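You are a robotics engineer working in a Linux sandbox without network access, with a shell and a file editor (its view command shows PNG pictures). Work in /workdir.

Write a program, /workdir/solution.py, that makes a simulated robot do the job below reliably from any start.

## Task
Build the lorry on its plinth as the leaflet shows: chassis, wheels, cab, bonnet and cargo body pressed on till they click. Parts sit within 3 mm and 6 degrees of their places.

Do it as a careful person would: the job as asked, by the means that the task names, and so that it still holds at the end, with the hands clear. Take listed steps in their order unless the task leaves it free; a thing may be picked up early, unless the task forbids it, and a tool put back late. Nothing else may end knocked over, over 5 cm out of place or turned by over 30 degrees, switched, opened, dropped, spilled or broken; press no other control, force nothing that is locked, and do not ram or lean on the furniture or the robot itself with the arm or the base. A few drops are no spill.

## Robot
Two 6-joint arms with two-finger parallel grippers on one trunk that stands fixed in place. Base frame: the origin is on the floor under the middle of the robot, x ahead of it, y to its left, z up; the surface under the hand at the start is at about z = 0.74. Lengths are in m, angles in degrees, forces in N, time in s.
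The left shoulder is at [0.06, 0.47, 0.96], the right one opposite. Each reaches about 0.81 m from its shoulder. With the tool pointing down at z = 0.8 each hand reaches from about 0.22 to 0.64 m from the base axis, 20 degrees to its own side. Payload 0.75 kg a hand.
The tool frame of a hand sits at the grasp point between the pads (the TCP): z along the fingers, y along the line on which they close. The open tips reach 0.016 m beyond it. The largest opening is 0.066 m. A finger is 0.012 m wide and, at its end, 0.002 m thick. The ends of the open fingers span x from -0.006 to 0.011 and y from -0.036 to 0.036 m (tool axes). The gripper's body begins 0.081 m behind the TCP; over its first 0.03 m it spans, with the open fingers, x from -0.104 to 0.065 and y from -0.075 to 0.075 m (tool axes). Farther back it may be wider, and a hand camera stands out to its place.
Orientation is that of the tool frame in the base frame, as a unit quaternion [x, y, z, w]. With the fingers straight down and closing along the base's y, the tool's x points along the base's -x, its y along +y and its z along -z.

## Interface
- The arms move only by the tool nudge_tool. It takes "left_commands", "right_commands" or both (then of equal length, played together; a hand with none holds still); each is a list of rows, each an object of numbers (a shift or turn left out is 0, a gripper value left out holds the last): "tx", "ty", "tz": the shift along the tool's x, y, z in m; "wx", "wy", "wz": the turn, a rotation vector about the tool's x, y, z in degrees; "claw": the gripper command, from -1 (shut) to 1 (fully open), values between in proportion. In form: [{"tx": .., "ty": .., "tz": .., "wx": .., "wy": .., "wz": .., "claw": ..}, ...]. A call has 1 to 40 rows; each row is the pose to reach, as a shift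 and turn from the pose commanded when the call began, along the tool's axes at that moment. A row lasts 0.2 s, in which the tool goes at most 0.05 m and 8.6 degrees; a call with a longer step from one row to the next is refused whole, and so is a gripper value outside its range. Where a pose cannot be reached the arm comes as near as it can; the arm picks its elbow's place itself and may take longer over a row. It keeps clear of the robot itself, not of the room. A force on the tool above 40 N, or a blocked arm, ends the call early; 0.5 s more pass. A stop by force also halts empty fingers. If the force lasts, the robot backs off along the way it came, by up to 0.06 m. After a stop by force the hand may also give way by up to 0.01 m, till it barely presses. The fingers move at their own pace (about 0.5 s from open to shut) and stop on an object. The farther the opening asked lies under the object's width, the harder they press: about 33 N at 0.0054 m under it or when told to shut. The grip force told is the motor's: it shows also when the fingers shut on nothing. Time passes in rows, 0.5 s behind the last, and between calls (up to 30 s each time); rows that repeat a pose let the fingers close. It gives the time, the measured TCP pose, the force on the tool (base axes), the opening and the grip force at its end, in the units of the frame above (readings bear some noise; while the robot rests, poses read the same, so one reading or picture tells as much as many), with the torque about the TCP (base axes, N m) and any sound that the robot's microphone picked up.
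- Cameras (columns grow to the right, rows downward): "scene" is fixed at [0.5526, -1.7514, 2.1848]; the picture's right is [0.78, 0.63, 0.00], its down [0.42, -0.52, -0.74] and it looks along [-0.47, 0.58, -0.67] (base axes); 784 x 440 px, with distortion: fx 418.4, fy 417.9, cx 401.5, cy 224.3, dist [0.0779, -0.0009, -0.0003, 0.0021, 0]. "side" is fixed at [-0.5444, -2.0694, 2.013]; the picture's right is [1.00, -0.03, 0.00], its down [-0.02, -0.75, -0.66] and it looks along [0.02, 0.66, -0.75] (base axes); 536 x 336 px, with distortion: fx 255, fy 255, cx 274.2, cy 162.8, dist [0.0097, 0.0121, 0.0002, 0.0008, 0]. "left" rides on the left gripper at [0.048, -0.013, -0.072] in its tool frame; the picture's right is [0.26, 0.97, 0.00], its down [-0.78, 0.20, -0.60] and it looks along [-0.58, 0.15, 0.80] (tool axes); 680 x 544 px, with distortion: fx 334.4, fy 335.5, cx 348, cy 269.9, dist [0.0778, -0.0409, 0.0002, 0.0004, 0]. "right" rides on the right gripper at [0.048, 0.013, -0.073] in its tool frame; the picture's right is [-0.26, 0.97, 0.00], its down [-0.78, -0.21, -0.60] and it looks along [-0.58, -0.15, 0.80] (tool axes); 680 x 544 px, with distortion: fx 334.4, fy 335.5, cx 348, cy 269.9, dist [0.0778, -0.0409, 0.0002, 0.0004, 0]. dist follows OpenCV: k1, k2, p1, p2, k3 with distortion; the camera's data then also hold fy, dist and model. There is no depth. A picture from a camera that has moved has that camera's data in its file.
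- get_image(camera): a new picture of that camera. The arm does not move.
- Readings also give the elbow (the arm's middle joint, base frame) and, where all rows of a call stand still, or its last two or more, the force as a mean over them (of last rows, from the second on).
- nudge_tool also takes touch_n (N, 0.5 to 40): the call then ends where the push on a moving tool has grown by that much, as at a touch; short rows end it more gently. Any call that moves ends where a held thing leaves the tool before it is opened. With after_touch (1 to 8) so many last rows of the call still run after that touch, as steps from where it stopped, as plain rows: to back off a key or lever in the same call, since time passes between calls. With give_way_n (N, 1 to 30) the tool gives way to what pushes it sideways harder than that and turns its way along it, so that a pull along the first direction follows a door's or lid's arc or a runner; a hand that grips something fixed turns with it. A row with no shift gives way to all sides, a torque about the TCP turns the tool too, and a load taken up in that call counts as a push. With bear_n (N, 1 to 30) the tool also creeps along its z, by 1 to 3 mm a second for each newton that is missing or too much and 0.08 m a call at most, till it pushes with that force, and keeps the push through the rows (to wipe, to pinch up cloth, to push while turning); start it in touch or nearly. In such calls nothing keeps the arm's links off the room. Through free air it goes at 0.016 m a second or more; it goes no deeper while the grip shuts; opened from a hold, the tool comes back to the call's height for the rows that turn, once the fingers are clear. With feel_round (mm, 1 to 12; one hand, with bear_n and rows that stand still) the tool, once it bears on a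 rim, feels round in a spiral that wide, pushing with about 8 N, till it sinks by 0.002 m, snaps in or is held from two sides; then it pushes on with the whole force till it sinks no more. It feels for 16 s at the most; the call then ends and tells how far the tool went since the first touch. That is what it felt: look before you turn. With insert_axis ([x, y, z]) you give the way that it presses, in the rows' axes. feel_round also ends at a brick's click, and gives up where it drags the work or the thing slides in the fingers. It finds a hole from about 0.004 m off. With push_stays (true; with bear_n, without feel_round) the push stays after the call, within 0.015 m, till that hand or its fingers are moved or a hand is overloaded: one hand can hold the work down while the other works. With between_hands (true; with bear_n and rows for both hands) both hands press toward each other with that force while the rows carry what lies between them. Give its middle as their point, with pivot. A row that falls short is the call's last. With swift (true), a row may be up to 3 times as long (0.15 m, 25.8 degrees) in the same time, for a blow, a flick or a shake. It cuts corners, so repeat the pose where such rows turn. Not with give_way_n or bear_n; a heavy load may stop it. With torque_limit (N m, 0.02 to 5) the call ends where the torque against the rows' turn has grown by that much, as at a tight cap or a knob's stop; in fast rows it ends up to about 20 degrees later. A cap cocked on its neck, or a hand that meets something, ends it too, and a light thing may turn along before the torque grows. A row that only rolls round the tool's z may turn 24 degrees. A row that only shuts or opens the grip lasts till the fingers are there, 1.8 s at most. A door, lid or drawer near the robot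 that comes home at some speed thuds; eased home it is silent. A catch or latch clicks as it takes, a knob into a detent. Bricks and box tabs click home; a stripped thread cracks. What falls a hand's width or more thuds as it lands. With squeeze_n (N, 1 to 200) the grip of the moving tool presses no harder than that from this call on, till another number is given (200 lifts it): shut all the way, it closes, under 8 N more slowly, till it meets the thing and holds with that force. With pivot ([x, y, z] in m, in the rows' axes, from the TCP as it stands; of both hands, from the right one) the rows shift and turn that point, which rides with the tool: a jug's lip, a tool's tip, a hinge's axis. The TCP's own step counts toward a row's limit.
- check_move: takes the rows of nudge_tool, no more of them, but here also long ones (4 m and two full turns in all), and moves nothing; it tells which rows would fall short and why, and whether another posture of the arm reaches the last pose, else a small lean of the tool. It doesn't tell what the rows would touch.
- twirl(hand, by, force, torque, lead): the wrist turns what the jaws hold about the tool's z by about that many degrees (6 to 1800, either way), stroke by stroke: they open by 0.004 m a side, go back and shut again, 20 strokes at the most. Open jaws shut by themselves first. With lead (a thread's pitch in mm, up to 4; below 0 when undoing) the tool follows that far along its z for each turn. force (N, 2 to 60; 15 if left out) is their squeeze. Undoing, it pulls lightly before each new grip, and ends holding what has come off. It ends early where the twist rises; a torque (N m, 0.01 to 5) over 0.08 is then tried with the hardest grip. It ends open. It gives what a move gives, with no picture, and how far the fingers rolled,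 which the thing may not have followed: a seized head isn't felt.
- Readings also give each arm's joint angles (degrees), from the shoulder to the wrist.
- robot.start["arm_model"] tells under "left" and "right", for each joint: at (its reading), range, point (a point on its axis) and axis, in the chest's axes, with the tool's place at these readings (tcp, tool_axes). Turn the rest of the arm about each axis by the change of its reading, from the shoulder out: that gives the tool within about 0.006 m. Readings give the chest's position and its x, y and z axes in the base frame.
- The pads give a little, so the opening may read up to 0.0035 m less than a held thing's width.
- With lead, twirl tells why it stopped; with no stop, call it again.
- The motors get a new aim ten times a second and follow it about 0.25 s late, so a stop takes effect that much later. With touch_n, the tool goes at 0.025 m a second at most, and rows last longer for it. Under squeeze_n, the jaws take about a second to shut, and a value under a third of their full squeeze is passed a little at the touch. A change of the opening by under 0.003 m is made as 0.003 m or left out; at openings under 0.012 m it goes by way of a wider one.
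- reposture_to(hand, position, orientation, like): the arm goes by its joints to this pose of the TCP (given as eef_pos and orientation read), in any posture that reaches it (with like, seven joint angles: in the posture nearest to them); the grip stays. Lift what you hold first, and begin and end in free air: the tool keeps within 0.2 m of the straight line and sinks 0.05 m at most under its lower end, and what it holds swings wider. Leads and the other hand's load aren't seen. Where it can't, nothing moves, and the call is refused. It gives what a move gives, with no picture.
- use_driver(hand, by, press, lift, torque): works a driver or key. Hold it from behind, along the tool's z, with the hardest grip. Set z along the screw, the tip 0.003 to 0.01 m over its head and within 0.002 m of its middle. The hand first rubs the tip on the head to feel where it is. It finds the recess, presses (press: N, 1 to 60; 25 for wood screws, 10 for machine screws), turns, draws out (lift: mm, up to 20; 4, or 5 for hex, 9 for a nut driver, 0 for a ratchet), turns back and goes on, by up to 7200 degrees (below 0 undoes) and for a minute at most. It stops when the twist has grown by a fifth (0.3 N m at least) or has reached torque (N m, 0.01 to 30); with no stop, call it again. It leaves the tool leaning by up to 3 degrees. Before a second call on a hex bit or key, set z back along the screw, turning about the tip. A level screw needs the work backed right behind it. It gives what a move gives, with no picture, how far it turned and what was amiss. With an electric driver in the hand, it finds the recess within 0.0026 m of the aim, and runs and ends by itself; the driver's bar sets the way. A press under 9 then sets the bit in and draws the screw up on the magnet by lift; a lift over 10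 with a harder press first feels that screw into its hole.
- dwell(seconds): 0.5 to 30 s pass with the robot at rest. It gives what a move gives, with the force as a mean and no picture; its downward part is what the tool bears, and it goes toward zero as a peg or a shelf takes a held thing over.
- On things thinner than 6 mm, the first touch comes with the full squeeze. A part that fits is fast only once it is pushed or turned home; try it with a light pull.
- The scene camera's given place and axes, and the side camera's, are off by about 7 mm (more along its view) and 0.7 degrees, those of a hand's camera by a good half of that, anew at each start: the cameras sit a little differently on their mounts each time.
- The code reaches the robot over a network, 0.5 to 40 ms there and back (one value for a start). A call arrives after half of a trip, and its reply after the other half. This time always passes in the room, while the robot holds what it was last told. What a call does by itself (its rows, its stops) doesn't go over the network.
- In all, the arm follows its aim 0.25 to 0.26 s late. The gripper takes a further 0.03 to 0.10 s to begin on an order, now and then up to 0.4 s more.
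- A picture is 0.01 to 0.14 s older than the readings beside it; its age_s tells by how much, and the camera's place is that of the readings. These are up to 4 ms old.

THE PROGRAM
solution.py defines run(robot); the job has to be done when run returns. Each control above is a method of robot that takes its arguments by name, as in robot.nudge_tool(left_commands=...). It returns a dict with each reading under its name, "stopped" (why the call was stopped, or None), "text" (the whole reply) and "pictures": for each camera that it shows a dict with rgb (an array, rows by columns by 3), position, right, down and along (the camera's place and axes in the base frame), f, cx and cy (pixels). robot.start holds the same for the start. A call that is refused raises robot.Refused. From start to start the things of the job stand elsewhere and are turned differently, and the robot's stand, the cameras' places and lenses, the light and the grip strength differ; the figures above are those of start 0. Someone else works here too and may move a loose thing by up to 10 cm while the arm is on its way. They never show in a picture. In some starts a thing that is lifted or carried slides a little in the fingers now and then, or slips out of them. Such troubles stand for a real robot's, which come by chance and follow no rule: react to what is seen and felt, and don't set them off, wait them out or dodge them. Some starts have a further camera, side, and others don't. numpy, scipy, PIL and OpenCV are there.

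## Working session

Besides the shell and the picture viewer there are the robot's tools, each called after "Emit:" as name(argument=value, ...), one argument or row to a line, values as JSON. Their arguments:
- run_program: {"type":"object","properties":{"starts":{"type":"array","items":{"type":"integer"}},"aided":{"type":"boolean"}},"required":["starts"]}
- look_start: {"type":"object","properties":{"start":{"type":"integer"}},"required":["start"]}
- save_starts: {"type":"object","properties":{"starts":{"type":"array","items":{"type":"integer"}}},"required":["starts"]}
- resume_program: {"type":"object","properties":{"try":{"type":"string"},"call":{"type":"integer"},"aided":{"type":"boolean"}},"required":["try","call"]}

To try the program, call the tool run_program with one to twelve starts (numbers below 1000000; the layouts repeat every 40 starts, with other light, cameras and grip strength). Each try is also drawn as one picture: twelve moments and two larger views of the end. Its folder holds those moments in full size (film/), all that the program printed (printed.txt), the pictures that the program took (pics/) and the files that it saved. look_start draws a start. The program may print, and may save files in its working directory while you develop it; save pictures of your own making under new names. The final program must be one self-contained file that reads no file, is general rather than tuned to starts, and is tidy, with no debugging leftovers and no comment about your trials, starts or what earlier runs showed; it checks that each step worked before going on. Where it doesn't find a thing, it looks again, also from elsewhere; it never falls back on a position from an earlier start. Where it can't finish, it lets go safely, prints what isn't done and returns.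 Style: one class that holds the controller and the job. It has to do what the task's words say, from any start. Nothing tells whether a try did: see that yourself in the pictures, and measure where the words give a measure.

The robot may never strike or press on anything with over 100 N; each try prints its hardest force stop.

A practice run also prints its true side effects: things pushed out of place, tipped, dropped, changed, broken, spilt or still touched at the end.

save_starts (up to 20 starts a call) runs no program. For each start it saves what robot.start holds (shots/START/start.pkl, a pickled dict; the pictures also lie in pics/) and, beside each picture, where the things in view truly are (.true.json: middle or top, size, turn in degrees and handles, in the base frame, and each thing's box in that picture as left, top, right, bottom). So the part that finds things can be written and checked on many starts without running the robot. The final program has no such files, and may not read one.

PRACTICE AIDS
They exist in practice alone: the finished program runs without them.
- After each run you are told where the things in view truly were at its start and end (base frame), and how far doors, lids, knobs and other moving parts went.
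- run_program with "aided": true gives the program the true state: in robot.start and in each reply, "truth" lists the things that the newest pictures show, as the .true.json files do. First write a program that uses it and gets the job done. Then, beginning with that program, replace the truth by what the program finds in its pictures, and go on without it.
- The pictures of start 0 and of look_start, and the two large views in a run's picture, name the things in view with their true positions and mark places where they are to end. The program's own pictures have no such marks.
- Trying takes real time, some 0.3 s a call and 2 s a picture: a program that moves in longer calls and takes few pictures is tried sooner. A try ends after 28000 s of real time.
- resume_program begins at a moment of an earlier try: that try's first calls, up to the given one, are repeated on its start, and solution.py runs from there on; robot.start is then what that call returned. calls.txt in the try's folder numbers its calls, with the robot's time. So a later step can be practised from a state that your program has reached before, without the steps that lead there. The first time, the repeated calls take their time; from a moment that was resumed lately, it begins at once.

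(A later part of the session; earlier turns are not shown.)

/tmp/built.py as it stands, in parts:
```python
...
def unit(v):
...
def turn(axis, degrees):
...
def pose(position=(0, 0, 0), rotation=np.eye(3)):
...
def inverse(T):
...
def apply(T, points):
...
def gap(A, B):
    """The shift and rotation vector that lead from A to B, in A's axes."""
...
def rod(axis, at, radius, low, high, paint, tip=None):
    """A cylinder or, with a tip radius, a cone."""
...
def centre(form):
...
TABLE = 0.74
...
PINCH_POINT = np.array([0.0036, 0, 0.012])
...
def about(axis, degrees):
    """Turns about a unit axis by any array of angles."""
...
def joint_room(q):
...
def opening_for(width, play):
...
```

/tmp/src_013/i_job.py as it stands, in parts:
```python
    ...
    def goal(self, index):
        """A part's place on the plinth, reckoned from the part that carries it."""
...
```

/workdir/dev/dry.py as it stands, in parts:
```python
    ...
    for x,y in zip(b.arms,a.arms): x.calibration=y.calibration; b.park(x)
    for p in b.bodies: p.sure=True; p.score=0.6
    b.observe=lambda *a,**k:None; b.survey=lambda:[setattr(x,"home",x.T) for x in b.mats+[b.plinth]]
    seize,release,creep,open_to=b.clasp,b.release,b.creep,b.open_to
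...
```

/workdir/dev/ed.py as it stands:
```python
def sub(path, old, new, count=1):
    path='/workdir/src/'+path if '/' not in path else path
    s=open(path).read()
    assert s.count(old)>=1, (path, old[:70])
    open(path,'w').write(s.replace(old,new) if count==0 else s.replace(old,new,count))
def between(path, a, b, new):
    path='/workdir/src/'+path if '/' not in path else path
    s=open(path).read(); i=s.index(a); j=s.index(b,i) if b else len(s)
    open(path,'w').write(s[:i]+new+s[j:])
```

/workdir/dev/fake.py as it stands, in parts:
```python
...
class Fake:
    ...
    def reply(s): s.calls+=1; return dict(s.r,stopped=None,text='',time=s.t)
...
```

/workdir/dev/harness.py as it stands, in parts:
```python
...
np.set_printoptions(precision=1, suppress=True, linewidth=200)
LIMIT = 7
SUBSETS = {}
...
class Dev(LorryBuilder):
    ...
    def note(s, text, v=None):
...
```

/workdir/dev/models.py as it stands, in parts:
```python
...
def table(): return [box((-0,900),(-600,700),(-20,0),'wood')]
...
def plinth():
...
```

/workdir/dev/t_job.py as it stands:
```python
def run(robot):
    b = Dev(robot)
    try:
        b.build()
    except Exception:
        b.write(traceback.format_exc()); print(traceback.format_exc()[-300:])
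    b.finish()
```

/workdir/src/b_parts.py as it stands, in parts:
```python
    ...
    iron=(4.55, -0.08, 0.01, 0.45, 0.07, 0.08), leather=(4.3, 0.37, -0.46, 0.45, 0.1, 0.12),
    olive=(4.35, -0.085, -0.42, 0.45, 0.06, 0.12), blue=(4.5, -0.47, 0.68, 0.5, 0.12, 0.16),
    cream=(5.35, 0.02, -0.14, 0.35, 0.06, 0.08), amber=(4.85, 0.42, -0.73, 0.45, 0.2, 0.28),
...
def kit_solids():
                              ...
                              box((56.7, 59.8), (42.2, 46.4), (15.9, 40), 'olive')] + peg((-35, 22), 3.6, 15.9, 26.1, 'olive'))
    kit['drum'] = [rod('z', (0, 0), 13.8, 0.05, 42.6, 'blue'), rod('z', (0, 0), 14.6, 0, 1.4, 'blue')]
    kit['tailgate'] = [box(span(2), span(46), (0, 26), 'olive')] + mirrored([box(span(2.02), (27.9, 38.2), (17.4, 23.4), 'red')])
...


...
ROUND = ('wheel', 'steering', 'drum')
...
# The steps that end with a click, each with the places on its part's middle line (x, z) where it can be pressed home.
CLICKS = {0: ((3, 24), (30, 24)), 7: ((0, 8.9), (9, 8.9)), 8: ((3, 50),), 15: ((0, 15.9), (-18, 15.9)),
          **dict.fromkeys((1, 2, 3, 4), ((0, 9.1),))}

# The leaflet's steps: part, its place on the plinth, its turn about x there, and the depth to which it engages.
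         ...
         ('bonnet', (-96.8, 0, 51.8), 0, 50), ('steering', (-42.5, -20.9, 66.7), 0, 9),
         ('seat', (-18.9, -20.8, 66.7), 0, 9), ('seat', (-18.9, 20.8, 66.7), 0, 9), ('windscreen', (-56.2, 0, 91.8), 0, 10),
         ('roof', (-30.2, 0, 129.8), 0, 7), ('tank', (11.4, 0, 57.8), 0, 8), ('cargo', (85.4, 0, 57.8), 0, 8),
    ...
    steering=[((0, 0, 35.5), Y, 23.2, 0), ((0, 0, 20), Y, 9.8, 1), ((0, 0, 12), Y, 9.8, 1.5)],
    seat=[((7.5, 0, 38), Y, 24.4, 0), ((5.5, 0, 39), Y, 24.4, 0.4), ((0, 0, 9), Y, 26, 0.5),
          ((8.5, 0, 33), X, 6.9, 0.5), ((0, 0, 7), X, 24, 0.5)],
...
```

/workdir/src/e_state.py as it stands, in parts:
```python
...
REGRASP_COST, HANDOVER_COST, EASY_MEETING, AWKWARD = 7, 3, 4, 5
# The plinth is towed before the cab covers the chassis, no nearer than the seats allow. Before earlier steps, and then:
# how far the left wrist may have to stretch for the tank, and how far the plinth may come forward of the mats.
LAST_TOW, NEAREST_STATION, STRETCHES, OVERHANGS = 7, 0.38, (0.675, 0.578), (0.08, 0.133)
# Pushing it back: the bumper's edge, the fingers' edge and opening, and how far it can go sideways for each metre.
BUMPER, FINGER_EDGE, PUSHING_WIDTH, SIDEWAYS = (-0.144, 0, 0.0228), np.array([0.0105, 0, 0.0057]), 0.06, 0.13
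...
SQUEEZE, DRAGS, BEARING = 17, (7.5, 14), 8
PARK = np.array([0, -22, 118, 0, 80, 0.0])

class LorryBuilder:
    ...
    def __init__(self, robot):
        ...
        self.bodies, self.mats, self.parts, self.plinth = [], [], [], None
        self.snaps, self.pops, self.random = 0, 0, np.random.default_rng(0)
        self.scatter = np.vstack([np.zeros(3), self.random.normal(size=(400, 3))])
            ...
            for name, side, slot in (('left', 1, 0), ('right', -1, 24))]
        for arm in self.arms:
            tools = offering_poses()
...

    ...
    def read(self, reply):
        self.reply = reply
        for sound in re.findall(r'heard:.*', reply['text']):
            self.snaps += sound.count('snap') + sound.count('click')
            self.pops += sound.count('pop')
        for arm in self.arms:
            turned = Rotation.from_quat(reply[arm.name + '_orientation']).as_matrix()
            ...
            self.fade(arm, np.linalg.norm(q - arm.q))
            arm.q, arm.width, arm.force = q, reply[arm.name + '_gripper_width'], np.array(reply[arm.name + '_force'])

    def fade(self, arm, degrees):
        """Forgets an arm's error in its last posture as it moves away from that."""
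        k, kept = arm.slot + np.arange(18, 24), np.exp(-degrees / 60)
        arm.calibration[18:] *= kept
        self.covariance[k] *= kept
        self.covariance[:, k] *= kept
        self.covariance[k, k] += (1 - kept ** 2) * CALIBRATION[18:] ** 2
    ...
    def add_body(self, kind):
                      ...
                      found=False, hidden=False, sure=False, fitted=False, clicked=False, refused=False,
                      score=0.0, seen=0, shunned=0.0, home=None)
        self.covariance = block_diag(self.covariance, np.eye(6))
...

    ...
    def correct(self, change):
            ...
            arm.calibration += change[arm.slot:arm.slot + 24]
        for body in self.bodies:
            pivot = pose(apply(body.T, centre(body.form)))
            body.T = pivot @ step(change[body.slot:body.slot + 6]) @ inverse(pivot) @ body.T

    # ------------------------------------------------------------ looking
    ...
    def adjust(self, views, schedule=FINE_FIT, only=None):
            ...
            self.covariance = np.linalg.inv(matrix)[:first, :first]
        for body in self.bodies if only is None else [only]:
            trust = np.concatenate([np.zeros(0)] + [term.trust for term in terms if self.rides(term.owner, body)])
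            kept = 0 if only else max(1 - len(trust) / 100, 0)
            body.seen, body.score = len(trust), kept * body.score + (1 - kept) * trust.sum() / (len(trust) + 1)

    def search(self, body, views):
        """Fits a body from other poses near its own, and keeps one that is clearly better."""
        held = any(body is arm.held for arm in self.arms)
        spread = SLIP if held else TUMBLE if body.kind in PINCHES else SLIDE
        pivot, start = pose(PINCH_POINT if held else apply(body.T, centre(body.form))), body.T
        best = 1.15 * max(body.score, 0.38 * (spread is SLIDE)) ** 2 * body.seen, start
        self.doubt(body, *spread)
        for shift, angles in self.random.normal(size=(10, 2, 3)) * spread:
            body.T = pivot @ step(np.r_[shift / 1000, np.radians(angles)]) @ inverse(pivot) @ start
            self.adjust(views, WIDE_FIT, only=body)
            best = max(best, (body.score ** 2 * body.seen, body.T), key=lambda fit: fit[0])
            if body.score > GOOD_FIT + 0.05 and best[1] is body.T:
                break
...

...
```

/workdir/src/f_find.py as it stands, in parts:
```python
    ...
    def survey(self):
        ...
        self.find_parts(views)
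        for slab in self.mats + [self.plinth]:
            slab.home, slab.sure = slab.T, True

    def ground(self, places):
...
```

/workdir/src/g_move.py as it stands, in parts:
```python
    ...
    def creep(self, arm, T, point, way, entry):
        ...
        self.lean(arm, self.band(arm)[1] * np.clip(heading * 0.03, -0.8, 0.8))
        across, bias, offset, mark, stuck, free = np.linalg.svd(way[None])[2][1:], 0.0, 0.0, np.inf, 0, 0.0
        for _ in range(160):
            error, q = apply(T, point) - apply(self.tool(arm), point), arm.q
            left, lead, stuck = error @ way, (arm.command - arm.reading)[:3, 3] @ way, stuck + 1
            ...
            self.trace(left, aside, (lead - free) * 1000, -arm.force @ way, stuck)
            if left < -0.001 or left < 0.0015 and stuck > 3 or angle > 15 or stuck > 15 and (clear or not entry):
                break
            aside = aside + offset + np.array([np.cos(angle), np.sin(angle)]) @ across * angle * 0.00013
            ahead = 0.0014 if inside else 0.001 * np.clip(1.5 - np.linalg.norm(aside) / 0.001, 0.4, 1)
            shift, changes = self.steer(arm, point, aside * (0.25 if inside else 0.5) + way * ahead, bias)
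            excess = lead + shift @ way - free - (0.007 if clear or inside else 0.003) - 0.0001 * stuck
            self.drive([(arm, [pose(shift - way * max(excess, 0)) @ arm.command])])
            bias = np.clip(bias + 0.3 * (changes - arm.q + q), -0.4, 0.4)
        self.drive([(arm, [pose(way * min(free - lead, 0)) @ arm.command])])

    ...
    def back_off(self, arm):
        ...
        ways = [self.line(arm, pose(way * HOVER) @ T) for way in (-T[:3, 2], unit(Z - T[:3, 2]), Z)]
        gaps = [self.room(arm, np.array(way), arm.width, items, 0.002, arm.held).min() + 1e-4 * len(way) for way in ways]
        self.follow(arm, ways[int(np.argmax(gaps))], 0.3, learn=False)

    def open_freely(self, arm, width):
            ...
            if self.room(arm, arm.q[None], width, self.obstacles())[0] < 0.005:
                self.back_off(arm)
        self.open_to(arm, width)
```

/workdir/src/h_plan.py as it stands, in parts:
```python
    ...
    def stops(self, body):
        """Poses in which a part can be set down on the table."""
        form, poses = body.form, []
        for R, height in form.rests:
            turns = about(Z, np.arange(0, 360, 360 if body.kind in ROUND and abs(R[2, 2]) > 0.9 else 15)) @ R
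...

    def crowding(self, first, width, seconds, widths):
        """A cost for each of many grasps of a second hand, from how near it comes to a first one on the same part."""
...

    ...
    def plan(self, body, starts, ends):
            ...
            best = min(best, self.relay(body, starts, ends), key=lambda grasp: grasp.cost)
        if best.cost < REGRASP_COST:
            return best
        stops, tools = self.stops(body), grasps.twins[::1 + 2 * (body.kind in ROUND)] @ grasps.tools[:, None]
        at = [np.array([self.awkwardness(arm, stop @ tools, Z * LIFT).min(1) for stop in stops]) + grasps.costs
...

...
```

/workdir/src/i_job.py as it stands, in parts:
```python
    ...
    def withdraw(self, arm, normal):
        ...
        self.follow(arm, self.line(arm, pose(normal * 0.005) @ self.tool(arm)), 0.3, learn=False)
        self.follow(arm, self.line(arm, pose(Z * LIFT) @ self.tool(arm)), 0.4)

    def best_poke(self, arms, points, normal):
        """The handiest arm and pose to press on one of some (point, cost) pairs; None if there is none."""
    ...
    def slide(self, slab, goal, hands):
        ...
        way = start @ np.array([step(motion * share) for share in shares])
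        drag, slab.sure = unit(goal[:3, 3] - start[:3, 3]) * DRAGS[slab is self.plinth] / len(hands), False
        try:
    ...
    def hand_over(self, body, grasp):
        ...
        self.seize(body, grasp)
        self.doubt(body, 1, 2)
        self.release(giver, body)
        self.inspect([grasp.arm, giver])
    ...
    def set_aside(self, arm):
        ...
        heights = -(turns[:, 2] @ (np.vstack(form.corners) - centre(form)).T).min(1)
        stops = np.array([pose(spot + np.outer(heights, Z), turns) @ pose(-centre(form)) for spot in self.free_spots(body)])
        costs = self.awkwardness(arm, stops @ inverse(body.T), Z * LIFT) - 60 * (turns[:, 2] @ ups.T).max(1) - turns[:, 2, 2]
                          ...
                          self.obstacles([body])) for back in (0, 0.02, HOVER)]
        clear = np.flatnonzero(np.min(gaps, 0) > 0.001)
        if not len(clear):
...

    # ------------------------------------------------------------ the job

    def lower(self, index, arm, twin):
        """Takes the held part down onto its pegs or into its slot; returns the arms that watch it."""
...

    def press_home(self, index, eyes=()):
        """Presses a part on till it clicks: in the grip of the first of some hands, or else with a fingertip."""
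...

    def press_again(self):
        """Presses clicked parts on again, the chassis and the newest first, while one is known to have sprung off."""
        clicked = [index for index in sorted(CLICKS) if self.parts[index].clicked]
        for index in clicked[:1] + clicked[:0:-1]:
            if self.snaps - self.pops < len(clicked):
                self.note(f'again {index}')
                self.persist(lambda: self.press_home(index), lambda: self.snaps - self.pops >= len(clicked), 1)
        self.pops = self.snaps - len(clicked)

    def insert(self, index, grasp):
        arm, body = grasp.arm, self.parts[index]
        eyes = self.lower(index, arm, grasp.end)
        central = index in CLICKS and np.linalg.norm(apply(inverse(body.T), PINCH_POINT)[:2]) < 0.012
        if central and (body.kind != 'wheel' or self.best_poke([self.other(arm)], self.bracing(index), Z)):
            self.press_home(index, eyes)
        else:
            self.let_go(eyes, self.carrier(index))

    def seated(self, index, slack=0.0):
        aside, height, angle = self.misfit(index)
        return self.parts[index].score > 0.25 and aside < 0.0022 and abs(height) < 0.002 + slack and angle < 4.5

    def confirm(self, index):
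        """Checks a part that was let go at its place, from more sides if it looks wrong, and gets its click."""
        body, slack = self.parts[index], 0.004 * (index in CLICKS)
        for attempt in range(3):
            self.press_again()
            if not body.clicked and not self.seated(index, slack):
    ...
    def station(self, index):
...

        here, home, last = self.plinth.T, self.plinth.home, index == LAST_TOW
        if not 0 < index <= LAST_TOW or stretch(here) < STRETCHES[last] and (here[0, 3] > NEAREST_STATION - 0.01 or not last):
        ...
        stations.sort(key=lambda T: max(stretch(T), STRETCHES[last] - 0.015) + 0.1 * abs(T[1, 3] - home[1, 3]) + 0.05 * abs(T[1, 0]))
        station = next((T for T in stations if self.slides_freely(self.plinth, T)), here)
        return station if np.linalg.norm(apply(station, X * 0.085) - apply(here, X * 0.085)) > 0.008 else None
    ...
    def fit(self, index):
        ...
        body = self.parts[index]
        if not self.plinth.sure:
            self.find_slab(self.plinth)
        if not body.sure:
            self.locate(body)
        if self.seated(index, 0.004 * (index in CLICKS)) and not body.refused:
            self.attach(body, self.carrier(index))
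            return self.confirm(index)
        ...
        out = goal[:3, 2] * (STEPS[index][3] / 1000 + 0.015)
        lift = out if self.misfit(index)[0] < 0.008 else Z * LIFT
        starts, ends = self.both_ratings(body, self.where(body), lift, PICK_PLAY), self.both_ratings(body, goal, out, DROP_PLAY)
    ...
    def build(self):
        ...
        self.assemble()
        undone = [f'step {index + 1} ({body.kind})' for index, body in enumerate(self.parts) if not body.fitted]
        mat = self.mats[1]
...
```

```bash
cd /workdir && cp -r src dev/bak/src_027 && cat > dev/e8.py <<'E'
from ed import *
# drum model, seat pinch, passages, more places to press
sub('b_parts.py',"blue=(4.5, -0.47, 0.68, 0.5, 0.12, 0.16)","blue=(4.35, -0.41, 0.57, 0.62, 0.15, 0.18)")
sub('b_parts.py',"kit['drum'] = [rod('z', (0, 0), 13.8, 0.05, 42.6, 'blue'), rod('z', (0, 0), 14.6, 0, 1.4, 'blue')]",
 "kit['drum'] = [rod('z', (0, 0), 13.9, 0.05, 42.15, 'blue')] + [rod('z', (0, 0), 14.5, z, z + 0.8, 'blue') for z in (0, 41.4)]")
sub('b_parts.py',"""CLICKS = {0: ((3, 24), (30, 24)), 7: ((0, 8.9), (9, 8.9)), 8: ((3, 50),), 15: ((0, 15.9), (-18, 15.9)),
          **dict.fromkeys((1, 2, 3, 4), ((0, 9.1),))}
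""","""CLICKS = {0: ((3, 24), (30, 24), (13.1, 55)), 7: ((0, 8.9), (9, 8.9), (28.3, 72), (0.5, 85.6)), 8: ((3, 50),),
          15: ((0, 15.9), (-18, 15.9), (3, 34.2)), **dict.fromkeys((1, 2, 3, 4), ((0, 9.1),))}
# The steps whose parts first go down a narrow passage: its lower end, the shift to its middle, and the pegs' depth.
PASSAGES = {8: (10, 0, 6), 10: (20, 1.1, 9), 11: (20, -1.5, 9)}
""")
sub('b_parts.py',"('seat', (-18.9, -20.8, 66.7), 0, 9), ('seat', (-18.9, 20.8, 66.7), 0, 9)","('seat', (-18.9, -20.8, 66.7), 0, 63), ('seat', (-18.9, 20.8, 66.7), 0, 63)")
sub('b_parts.py',"((5.5, 0, 39), Y, 24.4, 0.4)","((4.5, 0, 39), Y, 24.4, 0.4)")

# state
sub('e_state.py',"""# The plinth is towed before the cab covers the chassis, no nearer than the seats allow. Before earlier steps, and then:
# how far the left wrist may have to stretch for the tank, and how far the plinth may come forward of the mats.
LAST_TOW, NEAREST_STATION, STRETCHES, OVERHANGS = 7, 0.38, (0.675, 0.578), (0.08, 0.133)
""","""# The plinth is towed before the cab covers the chassis, and no nearer than the seats allow. Before these steps:
# how far the left arm may have to stretch to the rear axle, and how far the plinth may come forward of the mats.
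TOWS, NEAREST_STATION = {1: (0.675, 0.08), 4: (0.578, 0.11), 7: (0.578, 0.133)}, 0.38
""")
sub('e_state.py',"PARK = np.array","# How far the command may run ahead of a creeping hand: along its way, at the mouth of a hole, and sideways.\nLEADS = 0.007, 0.003, 0.007\nPARK = np.array")
sub('e_state.py',"self.snaps, self.pops, self.random = 0, 0, np.random.default_rng(0)","self.snaps, self.pops, self.sprung, self.undone = 0, 0, np.zeros((2, 3)), []\n        self.random = np.random.default_rng(0)")
sub('e_state.py',"""        for sound in re.findall(r'heard:.*', reply['text']):
            self.snaps += sound.count('snap') + sound.count('click')
            self.pops += sound.count('pop')
        for arm in self.arms:""","""        for arm in self.arms:""")
sub('e_state.py',"""np.array(reply[arm.name + '_force'])

""","""np.array(reply[arm.name + '_force'])
        for sound in re.findall(r'heard:.*', reply['text']):
            self.snaps += sound.count('snap') + sound.count('click')
            self.pops += sound.count('pop')
            if 'pop' in sound:
                self.sprung = np.array([apply(self.tool(arm), PINCH_POINT) for arm in self.arms])

""")
sub('e_state.py',"score=0.0, seen=0, shunned=0.0, home=None)","slid=False, score=0.0, seen=0, shunned=0.0, home=None)")
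between('e_state.py',"        for body in self.bodies if only is None else [only]:\n            trust","    def search(","""        for body in self.bodies if only is None else [only]:
            body.seen, score = self.agreement(body, [term for term in terms if self.rides(term.owner, body)])
            kept = 0 if only else max(1 - body.seen / 100, 0)
            body.score = kept * body.score + (1 - kept) * score

    @staticmethod
    def agreement(body, terms):
        \"\"\"The number of a body's edge points and their mean trust; a slab has to agree both along and across.\"\"\"
        trust = np.concatenate([np.zeros(0)] + [term.trust for term in terms])
        score = trust.sum() / (len(trust) + 1)
        if terms and body.kind not in PINCHES:
            pulls = np.vstack([term.motion @ term.rates[:, body.slot:body.slot + 2] for term in terms]) ** 2
            pulls /= pulls.sum(1, keepdims=True) + 1e-9
            score = min(score, *(trust @ pulls + 20 * score) / (pulls.sum(0) + 20) + 0.06)
        return len(trust), score

""")
sub('f_find.py',"""        for slab in self.mats + [self.plinth]:
            slab.home, slab.sure = slab.T, True
""","""        for body in self.bodies:
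            body.home = body.T
            body.sure |= body.kind not in PINCHES
""")

# creeping
sub('g_move.py',"""        across, bias, offset, mark, stuck, free = np.linalg.svd(way[None])[2][1:], 0.0, 0.0, np.inf, 0, 0.0
""","""        across, bias, offset, mark, stuck, free = np.linalg.svd(way[None])[2][1:], 0.0, 0.0, np.inf, 0, 0.0
        slack, sounds = (arm.command - arm.reading)[:3, 3], self.snaps + self.pops
""")
sub('g_move.py',"""            if left < -0.001 or left < 0.0015 and stuck > 3 or angle > 15 or stuck > 15 and (clear or not entry):
                break
""","""            arrived, blocked = left < (0.0015 if stuck > 3 else -0.001), angle > 15 or stuck > 15 and (clear or not entry)
            if arrived or blocked or self.snaps + self.pops > sounds:
                break
""")
sub('g_move.py',"""            excess = lead + shift @ way - free - (0.007 if clear or inside else 0.003) - 0.0001 * stuck
            self.drive([(arm, [pose(shift - way * max(excess, 0)) @ arm.command])])
""","""            strain = across @ ((arm.command - arm.reading)[:3, 3] + shift - slack) @ across
            shift -= strain * (1 - LEADS[2] / max(np.linalg.norm(strain), LEADS[2]))
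            shift -= way * max(lead + shift @ way - free - LEADS[not (clear or inside)] - 0.0001 * stuck, 0)
            self.drive([(arm, [pose(shift) @ arm.command])])
""")
sub('g_move.py',"self.room(arm, np.array(way), arm.width, items, 0.002, arm.held).min() + 1e-4 * len(way)","self.room(arm, np.array(way), arm.width, items, 0.005, arm.held).min() + 5e-4 * len(way)")

# planning
sub('h_plan.py',"""        if best.cost < REGRASP_COST:
            return best
        stops,""","""        if best.cost < REGRASP_COST or not self.free_spots(body):
            return best
        stops,""")
between('h_plan.py',"        form, poses = body.form, []\n","    def crowding(","""        form, spots, poses = body.form, self.free_spots(body), []
        for R, height in form.rests:
            turns = about(Z, np.arange(0, 360, 360 if body.kind in ROUND and abs(R[2, 2]) > 0.9 else 15)) @ R
            poses += [T for spot in spots for T in pose(spot + Z * height, turns) @ pose(-centre(form))]
        return np.array(poses)

""")

# the job
sub('i_job.py',"""        self.follow(arm, self.line(arm, pose(Z * LIFT) @ self.tool(arm)), 0.4)

    def best_poke""","""        self.back_off(arm)

    def best_poke""")
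sub('i_job.py',"drag, slab.sure = unit(goal[:3, 3] - start[:3, 3]) * DRAGS[slab is self.plinth] / len(hands), False","drag = unit(goal[:3, 3] - start[:3, 3]) * DRAGS[slab is self.plinth] / len(hands)\n        slab.sure, slab.slid = False, True")
sub('i_job.py',"        self.doubt(body, 1, 2)\n        self.release(giver","        self.doubt(body, (1, 0.2, 1), 2)\n        self.release(giver")
between('i_job.py',"        stops = np.array([pose(spot + np.outer(heights","        clear = np.flatnonzero","""        stops = [pose(spot + np.outer(heights, Z), turns) @ pose(-centre(form)) for spot in self.free_spots(body)]
        stops = np.concatenate(stops or [body.home[None]])
        costs = self.awkwardness(arm, stops @ inverse(body.T), Z * LIFT) - 60 * (stops[:, 2, :3] @ ups.T).max(1) - stops[:, 2, 2]
        stops = stops[np.argsort(costs)[:np.clip(np.isfinite(costs).sum(), 1, 400)]]
        gaps = [self.room(arm, self.joints(arm, stops @ inverse(body.T) @ pose(-Z * back)), opening_for(arm.grip, 0.002),
                          self.obstacles([body])) for back in (0, 0.02, HOVER)]
""")
between('i_job.py',"    def lower(self","    def press_home(","""    def aim(self, index, arm, twin, level, rearward=0.0):
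        \"\"\"The tool's pose with the held part so far above and behind its place.\"\"\"
        return self.place(index) @ pose(Z * level + X * rearward) @ twin @ inverse(arm.held.T)

    def height(self, index):
        return apply(inverse(self.place(index)), self.where(self.parts[index])[:3, 3])[2]

    def hover(self, index, arm, twin):
        \"\"\"Brings the held part over its place, wherever the plinth now is; returns the arms that watch it.\"\"\"
        for _ in range(2):
            tool = self.aim(index, arm, twin, STEPS[index][3] / 1000 + 0.015)
            hovers = self.joints(arm, pose(np.outer([0, 0.01, 0.025, 0.045, 0.06], Z)) @ tool)
            gaps = self.room(arm, hovers, arm.width, self.obstacles([arm.held]), 0.006, arm.held)
            self.travel(arm, hovers[np.argmax(gaps - (joint_room(hovers) < -2))])
            self.inspect([arm])
            eyes = self.watch(arm, self.carrier(index), self.aim(index, arm, twin, 0))
            self.inspect(eyes, 0.5)
            if self.plinth.score > 0.35:
                return eyes
            self.find_slab(self.plinth)
        self.fail('the plinth is not where it was')

    def line_up(self, index, eyes, twin, level, rearward):
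        arm = eyes[0]
        self.check_grip(arm, [self.aim(index, arm, twin, level * share) for share in (0, 0.5, 1)])
        self.settle(arm, self.aim(index, arm, twin, level + 0.004, rearward), 0.001)
        self.observe(eyes)
        self.note('before', gap(self.place(index) @ twin, self.where(arm.held)))
        self.settle(arm, self.aim(index, arm, twin, level + 0.004, rearward), 0.0015)

    def lower(self, index, eyes, twin):
        \"\"\"Takes the held part down any passage and then onto its pegs or into its slot, or till it clicks.\"\"\"
        arm, body, snaps = eyes[0], self.parts[index], self.snaps
        depth, slack = STEPS[index][3] / 1000, 0.002 * (index in CLICKS)
        end, rearward, pegs = np.array(PASSAGES.get(index, (0, 0, STEPS[index][3]))) / 1000
        stages = [(depth, end, rearward, (0.006,) * 3), (pegs, slack, 0, (0.0025, 0.0035, max(pegs - slack - 0.003, 0.0035)))]
        self.line_up(index, eyes, twin, depth, rearward)
        for top, level, shift, tolerances in stages[not end:]:
            for tolerance in tolerances:
                up = self.place(index)[:3, 2]
                self.creep(arm, self.aim(index, arm, twin, level, shift), body.T[:3, 3], -up, top - level)
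                self.inspect(eyes, 0.5)
                self.note('crept', gap(self.place(index) @ twin, self.where(body)))
                body.clicked = index in CLICKS and self.snaps > snaps
                if body.clicked:
                    return
                if self.height(index) < level + tolerance:
                    break
                self.follow(arm, self.line(arm, pose(up * (top + 0.007 - self.height(index))) @ self.tool(arm)), 0.2, learn=False)
                self.inspect(eyes)
                self.line_up(index, eyes, twin, top, shift)
            else:
                self.fail('the ' + body.kind + ' does not go down')
        if slack and self.misfit(index)[2] > 4:
            self.follow(arm, self.line(arm, self.aim(index, arm, twin, self.height(index))), 0.2, learn=False)

""")
between('i_job.py',"    def press_again(self)","    def seated(","""    def press_again(self):
        \"\"\"Presses clicked parts on again while one is known to have sprung off, from the fingers' place then outward.\"\"\"
        def distance(index):
            return cKDTree(apply(self.where(self.parts[index]), self.parts[index].form.points)).query(self.sprung)[0].min()

        def all_home():
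            return self.snaps - self.pops >= len(clicked)

        clicked = [index for index in CLICKS if self.parts[index].clicked]
        for index in [] if all_home() else sorted(clicked, key=distance):
            if not all_home():
                self.note(f'again {index}')
            self.persist(lambda: self.press_home(index), all_home, 1)
        self.undone += [] if all_home() else ['pressing home a part that sprang off']
        self.pops = self.snaps - len(clicked)

    def insert(self, index, grasp):
        arm, body = grasp.arm, self.parts[index]
        eyes = self.hover(index, arm, grasp.end)
        self.lower(index, eyes, grasp.end)
        central = index in CLICKS and not body.clicked and np.linalg.norm(apply(inverse(body.T), PINCH_POINT)[:2]) < 0.012
        if central and (body.kind != 'wheel' or self.best_poke([self.other(arm)], self.bracing(index), Z)):
            self.press_home(index, eyes)
        else:
            self.let_go(eyes, self.carrier(index))

""")
between('i_job.py',"        here, home, last = self.plinth.T","        station = next(","""        here, home, (limit, overhang) = self.plinth.T, self.plinth.home, TOWS.get(index, (np.inf, 0))
        if stretch(here) < limit and (here[0, 3] > NEAREST_STATION - 0.01 or index not in (4, 7)):
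            return None
        x = max(self.table[1][0, 3] - overhang, NEAREST_STATION)
        stations = [pose((x, home[1, 3] + aside, TABLE), turn(Z, yaw)) for aside in np.arange(-3, 9) * 0.005 for yaw in (-4, 0, 4)
                    if np.hypot(max(x - home[0, 3], 0), abs(aside) - SIDEWAYS * max(home[0, 3] - x, 0)) < 0.028]
        stations.sort(key=lambda T: max(stretch(T), limit - 0.015) + 0.1 * abs(T[1, 3] - home[1, 3]) + 0.05 * abs(T[1, 0]))
""")
sub('i_job.py',"""        if not self.plinth.sure:
            self.find_slab(self.plinth)
        if not body.sure:""","""        if not self.plinth.sure:
            self.find_slab(self.plinth)
        for mat in self.mats:
            if mat.seen > 200 and mat.score < 0.2:
                self.find_slab(mat, self.riders(mat))
        if not body.sure:""")
sub('i_job.py',"lift = out if self.misfit(index)[0] < 0.008 else Z * LIFT","aside, height, _ = self.misfit(index)\n        lift = out if aside < 0.008 and abs(height) < np.linalg.norm(out) else Z * LIFT")
between('i_job.py',"        undone = [f'step",None,"""        self.undone += [f'step {index + 1} ({body.kind})' for index, body in enumerate(self.parts) if not body.fitted]
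        mat = self.mats[1]
        for slab, action in ((self.plinth, self.push_back), (mat, lambda: self.shove(mat, mat.home))):
            if slab.slid:
                self.persist(action, lambda: self.at_home(slab) or gap(slab.T, slab.home)[0] < 0.012, 3)
                self.undone += [] if self.at_home(slab, 0.048) else ['putting back the ' + slab.kind]
        self.press_again()
        self.persist(self.recover, lambda: False, 1)
        print('Not done: ' + ', '.join(self.undone) if self.undone else 'The lorry is built.')
""")
E
dev/py e8.py && sed -i 's/^LIMIT = 7/LIMIT = 12/' dev/harness.py && sh dev/mk.sh dev/t_job.py && grep -n -A12 "def let_go" src/i_job.py
```

```text
266:    def let_go(self, eyes, parent):
267-        body = eyes[0].held
268-        self.attach(body, parent)
269-        self.release(eyes[0], body)
270-        self.doubt(body, 1.5, 2)
271-        self.observe(eyes, FINE_FIT, [body])
272-
273-    def set_down(self, arm, stop):
274-        body = arm.held
275-
276-        def target(level):
277-            return pose(Z * level) @ stop @ inverse(body.T)
278-
```

```bash
cd /workdir && cat > dev/e9.py <<'E'
from ed import *
sub('i_job.py',"""        if stretch(here) < limit and (here[0, 3] > NEAREST_STATION - 0.01 or index not in (4, 7)):
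""","""        if index not in TOWS or stretch(here) < limit and here[0, 3] > NEAREST_STATION - 0.01:
""")
sub('i_job.py',"TOWS.get(index, (np.inf, 0))","TOWS.get(index, (0, 0))")
sub('i_job.py',"""        stops = stops[np.argsort(costs)[:np.clip(np.isfinite(costs).sum(), 1, 400)]]
""","""        order = np.argsort(costs)[:min(np.isfinite(costs).sum(), 400)]
        stops = stops[order] if len(order) else self.fail('no place to put the ' + body.kind)
""")
between('i_job.py',"        clear = np.flatnonzero(np.min(gaps, 0) > 0.001)","    # ------------------------------------------------------------ the job","""        self.set_down(arm, stops[np.minimum(np.min(gaps, 0), 0.001).argmax()])

""")
E
dev/py e9.py && sh dev/mk.sh dev/t_job.py && sed -i 's/b.survey=lambda:\[setattr(x,"home",x.T) for x in b.mats+\[b.plinth\]\]/b.survey=lambda:[setattr(x,"home",x.T) for x in b.bodies]/; s/for p in b.bodies: p.sure=True; p.score=0.6/for p in b.bodies: p.sure=True; p.score=0.6; p.slid=False/' dev/dry.py && sed -n 30,60p dev/replay.py
```

```text
    P=apply(inverse(b.camera(view))@b.where(body),np.vstack(body.form.corners)); uv=pixels(view,P); c=(uv.min(0)+uv.max(0))/2; h=np.ptp(uv,axis=0).max()/2*pad+4
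    k=size/(2*h); M=np.array([[k,0,-k*(c[0]-h)],[0,k,-k*(c[1]-h)]]); im=cv2.warpAffine(view.rgb,M,(size,size),flags=cv2.INTER_CUBIC)
    im=(255*np.clip(im/255,0,1)**0.7).astype(np.uint8); items,owners=b.scene(view)
    if dots:
        e=outline(view,items,[i for i,o in enumerate(owners) if o is body],max(1.0,5/k))
        for u,v in e.uv@M[:,:2].T+M[:,2]: cv2.circle(im,(int(round(u)),int(round(v))),1,(255,0,255),-1)
    return im
def state(s):
    """survey state with the parts found (cached)"""
    f=f'/workdir/dev/cache/state{s}.pkl'; os.makedirs('/workdir/dev/cache',exist_ok=True)
    if not os.path.exists(f):
        b,views=replay(s); b.parts=[b.add_body(k) for k,*_ in STEPS]
        for p,T in zip(b.parts,pickle.load(open(f'/tmp/found{s}.pkl','rb'))): p.T,p.found=T,True
        pickle.dump(dict(T=[x.T for x in b.bodies],cal=[a.calibration for a in b.arms],reply=b.reply),open(f,'wb'))
    d=pickle.load(open(f,'rb'))
    class R: start=d['reply']
    b=LorryBuilder(R())
    for k,T in zip(['left mat','right mat','plinth']+[x[0] for x in STEPS],d['T']): x=b.add_body(k); x.T,x.found=T,True
    b.mats,b.plinth,b.parts=b.bodies[:2],b.bodies[2],b.bodies[3:]
    for a,c in zip(b.arms,d['cal']): a.calibration=np.r_[c,np.zeros(24-len(c))]
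    for _,T in b.furniture: T[:2,3]=b.mats[0].T[:2,3]
    return b
```

```bash
cd /workdir && (timeout 560 dev/py dry.py 3 > /tmp/a.txt 2>&1 & timeout 560 dev/py dry.py 11 > /tmp/b.txt 2>&1; wait); cut -c1-130 /tmp/a.txt /tmp/b.txt
```

```text
    6 0 chassis: plan left 0.3 regrasp False hands 0 [-9.1 -0.  29.4] [179.6   0.   11.8]
   36 1 wheel: tow left 0.3 [26.3 -0.9  0. ] [-0.  -0.  -1.9]
   57 1 wheel: slid [ 6.3  5.6 -0. ] [0.  0.  0.5]
   61 1 wheel: found [ 6.3  5.6 -0. ] [0.  0.  0.5]
   61 1 wheel: plan left 1.7 regrasp False hands 0 [-12.    0.    3.6] [ 0. 90.  0.]
  120 2 wheel: plan left 0.7 regrasp False hands 0 [-11.4   0.    5.1] [ 0.  97.5  0. ]
  179 3 wheel: plan right 1.5 regrasp False hands 0 [-10.7   0.    6.6] [  0. 105.   0.]
  248 4 wheel: plan right 1.1 regrasp False hands 0 [-10.7   0.    6.6] [  0. 105.   0.]
  310 5 radiator: plan left 1.0 regrasp False hands 0 [ 0.  -6.6 40.7] [-119.3 -119.3  -15.7]
  341 6 engine: plan left 0.4 regrasp False hands 0 [ 3.6  0.  27. ] [  0. 180.   0.]
  377 7 cab: plan left 0.3 regrasp False hands 0 [ 0.  -2.  47.4] [123.4 123.4  -8.1]
  409 8 bonnet: plan left 0.5 regrasp False hands 0 [ 9.1  0.  46.4] [  -0.  -172.5   -0. ]
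  455 9 steering: plan left 1.2 regrasp False hands 0 [-3.6 -0.  47.5] [180.   0.   0.]
  492 10 seat: plan left 8.1 regrasp True hands 0 [ 2.4 -0.  49.4] [179.6   0.   11.8]
  522 10 seat: plan left 4.3 regrasp False hands 0 [-5.7 -0.  46.3] [170.4   0.   57.9]
  559 11 seat: plan left 4.4 regrasp False hands 0 [-5.7 -0.  46.3] [170.4   0.   57.9]
  618 12 windscreen: plan right 0.6 regrasp False hands 0 [ 0.  -0.4 41.5] [119.3 119.3 -15.7]
  654 13 roof: plan right 4.1 regrasp False hands 0 [  0.  -25.1  17.9] [-123.4 -123.4   -8.1]
  688 14 tank: plan left 5.6 regrasp True hands 0 [-5.1 -0.  32.4] [179.6   0.   11.8]
  714 14 tank: plan left 1.9 regrasp False hands 0 [ 9.6  0.  31.7] [  -0. -165.   -0.]
  741 15 cargo: plan left 0.7 regrasp False hands 0 [-6.6 48.2 39.7] [178.5   0.   23.5]
  806 16 drum: plan left 2.7 regrasp False hands 0 [ 4.4 -0.  41.7] [-170.4   -0.    57.9]
  836 17 drum: plan right 1.8 regrasp False hands 0 [ 0.4  0.  42.5] [  0. 165.   0.]
  869 18 wheel: plan right 6.0 regrasp True hands 0 [-5.1 -0.  11.4] [179.6   0.   11.8]
  893 18 wheel: plan left 1.8 regrasp False hands 0 [-0.4 -0.  12.5] [-178.5   -0.    23.5]
  930 19 tailgate: plan right 4.4 regrasp False hands 0 [ -0.  -25.9  30. ] [-100.8  100.8   41.8]
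The lorry is built.
START 3 cpu 148 sim 979 calls 583
    6 survey: shove right mat [-60.    0.4   0. ] [0. 0. 0.]
   30 survey: slid [-8.5 -3.5 -0. ] [ 0.   0.  -0.6]
   48 0 chassis: plan left 1.4 regrasp False hands 0 [-11.9  -0.   27.7] [176.5   0.   35.1]
   77 1 wheel: tow left 1.3 [-76.5  -2.6  -0.1] [-0.  -0.   1.9]
  101 1 wheel: slid [-9.3 -1.7  0.1] [ 0.   0.  -0.3]
  104 1 wheel: found [-9.3 -1.7  0.1] [ 0.   0.  -0.3]
  104 1 wheel: plan left 0.4 regrasp False hands 0 [11.4 -0.   5.1] [-135.3   -0.   118.7]
  164 2 wheel: plan left 0.7 regrasp False hands 0 [-10.7   0.    6.6] [  0. 105.   0.]
  223 3 wheel: plan right 1.1 regrasp False hands 0 [-8.6  0.   9.1] [  0. 120.   0.]
  285 4 wheel: tow left 0.6 [-20.8  21.6  -0.1] [-0.  -0.   0.3]
  305 4 wheel: slid [-4.5  4.8  0.1] [0.  0.  0.1]
  308 4 wheel: found [-4.5  4.8  0.1] [0.  0.  0.1]
  308 4 wheel: plan right 1.7 regrasp False hands 0 [-9.7  0.   7.9] [  0.  112.5   0. ]
  375 5 radiator: plan left 0.2 regrasp False hands 0 [ 0.  -3.6 42. ] [127.3 127.3   0. ]
  407 6 engine: plan left 0.3 regrasp False hands 0 [ 3.6  0.  27. ] [  0. 180.   0.]
  443 7 cab: tow left 0.4 [-18.5   0.2  -0.1] [-0.  -0.  -0.1]
  462 7 cab: slid [-9.1 -1.2  0.1] [ 0.   0.  -0.4]
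  465 7 cab: found [-9.1 -1.2  0.1] [ 0.   0.  -0.4]
  465 7 cab: tow left 0.3 [ 9.1  1.3 -0.1] [-0.  -0.   0.4]
  476 7 cab: slid [5.6 6.3 0.1] [0.  0.  0.5]
  479 7 cab: found [5.6 6.3 0.1] [0.  0.  0.5]
  479 7 cab: plan left 2.3 regrasp False hands 0 [-3.3 44.5 41.5] [  0.  157.5   0. ]
  535 8 bonnet: plan left 0.2 regrasp False hands 0 [ 7.6  0.  47. ] [  0. 180.   0.]
  575 9 steering: plan left 1.7 regrasp False hands 0 [-5.1 -0.  46.9] [179.6   0.   11.8]
  618 10 seat: plan left 9.0 regrasp False hands 1 [ 0.  12.4  9. ] [ 63.7  63.7 -72.7]
  703 11 seat: plan left 8.2 regrasp True hands 0 [11.1  0.  50. ] [  0. 180.   0.]
  735 11 seat: plan left 4.3 regrasp False hands 0 [-5.7 -0.  46.3] [170.4   0.   57.9]
  785 12 windscreen: plan right 2.1 regrasp False hands 0 [ 0.  -9.1 37.6] [-110.4 -110.4  -29.6]
  824 13 roof: plan right 6.6 regrasp False hands 0 [  0.  -27.9  16.2] [-114.9 -114.9  -22.9]
  854 14 tank: plan left 7.0 regrasp True hands 0 [-1.3  0.  33.5] [  0.  157.5   0. ]
  884 14 tank: plan left 2.7 regrasp False hands 0 [-9.6 -0.  31.7] [178.5   0.   23.5]
  914 15 cargo: plan right 5.5 regrasp False hands 1 [ 7.3 48.2 39.2] [-161.4   -0.    79.6]
 1010 16 drum: plan right 6.6 regrasp True hands 0 [ 0.4  0.  42.5] [  0. 165.   0.]
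 1035 16 drum: plan left 2.6 regrasp False hands 0 [ 2.9 -0.  42.2] [-173.9   -0.    46.6]
 1069 17 drum: plan right 5.0 regrasp False hands 0 [ 4.4 -0.  41.7] [-170.4   -0.    57.9]
 1101 18 wheel: plan right 33.8 regrasp True hands 0 [ 3.6  0.  12. ] [  0. 180.   0.]
 1129 18 wheel: plan right 33.8 regrasp True hands 0 [-3.6 -0.  12. ] [180.   0.   0.]
 1144 18 wheel: plan right 34.5 regrasp True hands 0 [ 3.6  0.  12. ] [  0. 180.   0.]
 1158 18 wheel: plan right 34.5 regrasp True hands 0 [-3.6 -0.  12. ] [180.   0.   0.]
 1173 18 wheel: plan right 34.5 regrasp True hands 0 [ 7.9  0.  11.7] [  -0.  -157.5   -0. ]
 1196 18 wheel: plan right 34.5 regrasp True hands 0 [-7.9 -0.  11.7] [176.5   0.   35.1]
 1212 18 wheel: plan right 34.5 regrasp True hands 0 [ 1.3 -0.  14.5] [-176.5   -0.    35.1]
 1231 18 wheel: plan right 34.5 regrasp True hands 0 [-1.3  0.  14.5] [  0.  157.5   0. ]
 1246 end: push back left [[-1.5, -1.6, -1.4], [inf, inf, inf]] [123.6 -18.6   0. ] [ 0.  -0.  -2.4]
 1274 end: slid [ 6.1  3.7 -0. ] [-0.   0.   0.3]
 1278 end: found [ 6.1  3.7 -0. ] [-0.   0.   0.3]
 1278 end: shove right mat [68.4  3.8  0. ] [-0.  -0.   0.6]
 1315 end: slid [-5.2 -1.1 -0. ] [ 0.   0.  -0.3]
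Not done: step 19 (wheel), step 20 (tailgate)
START 11 cpu 222 sim 1336 calls 762
```

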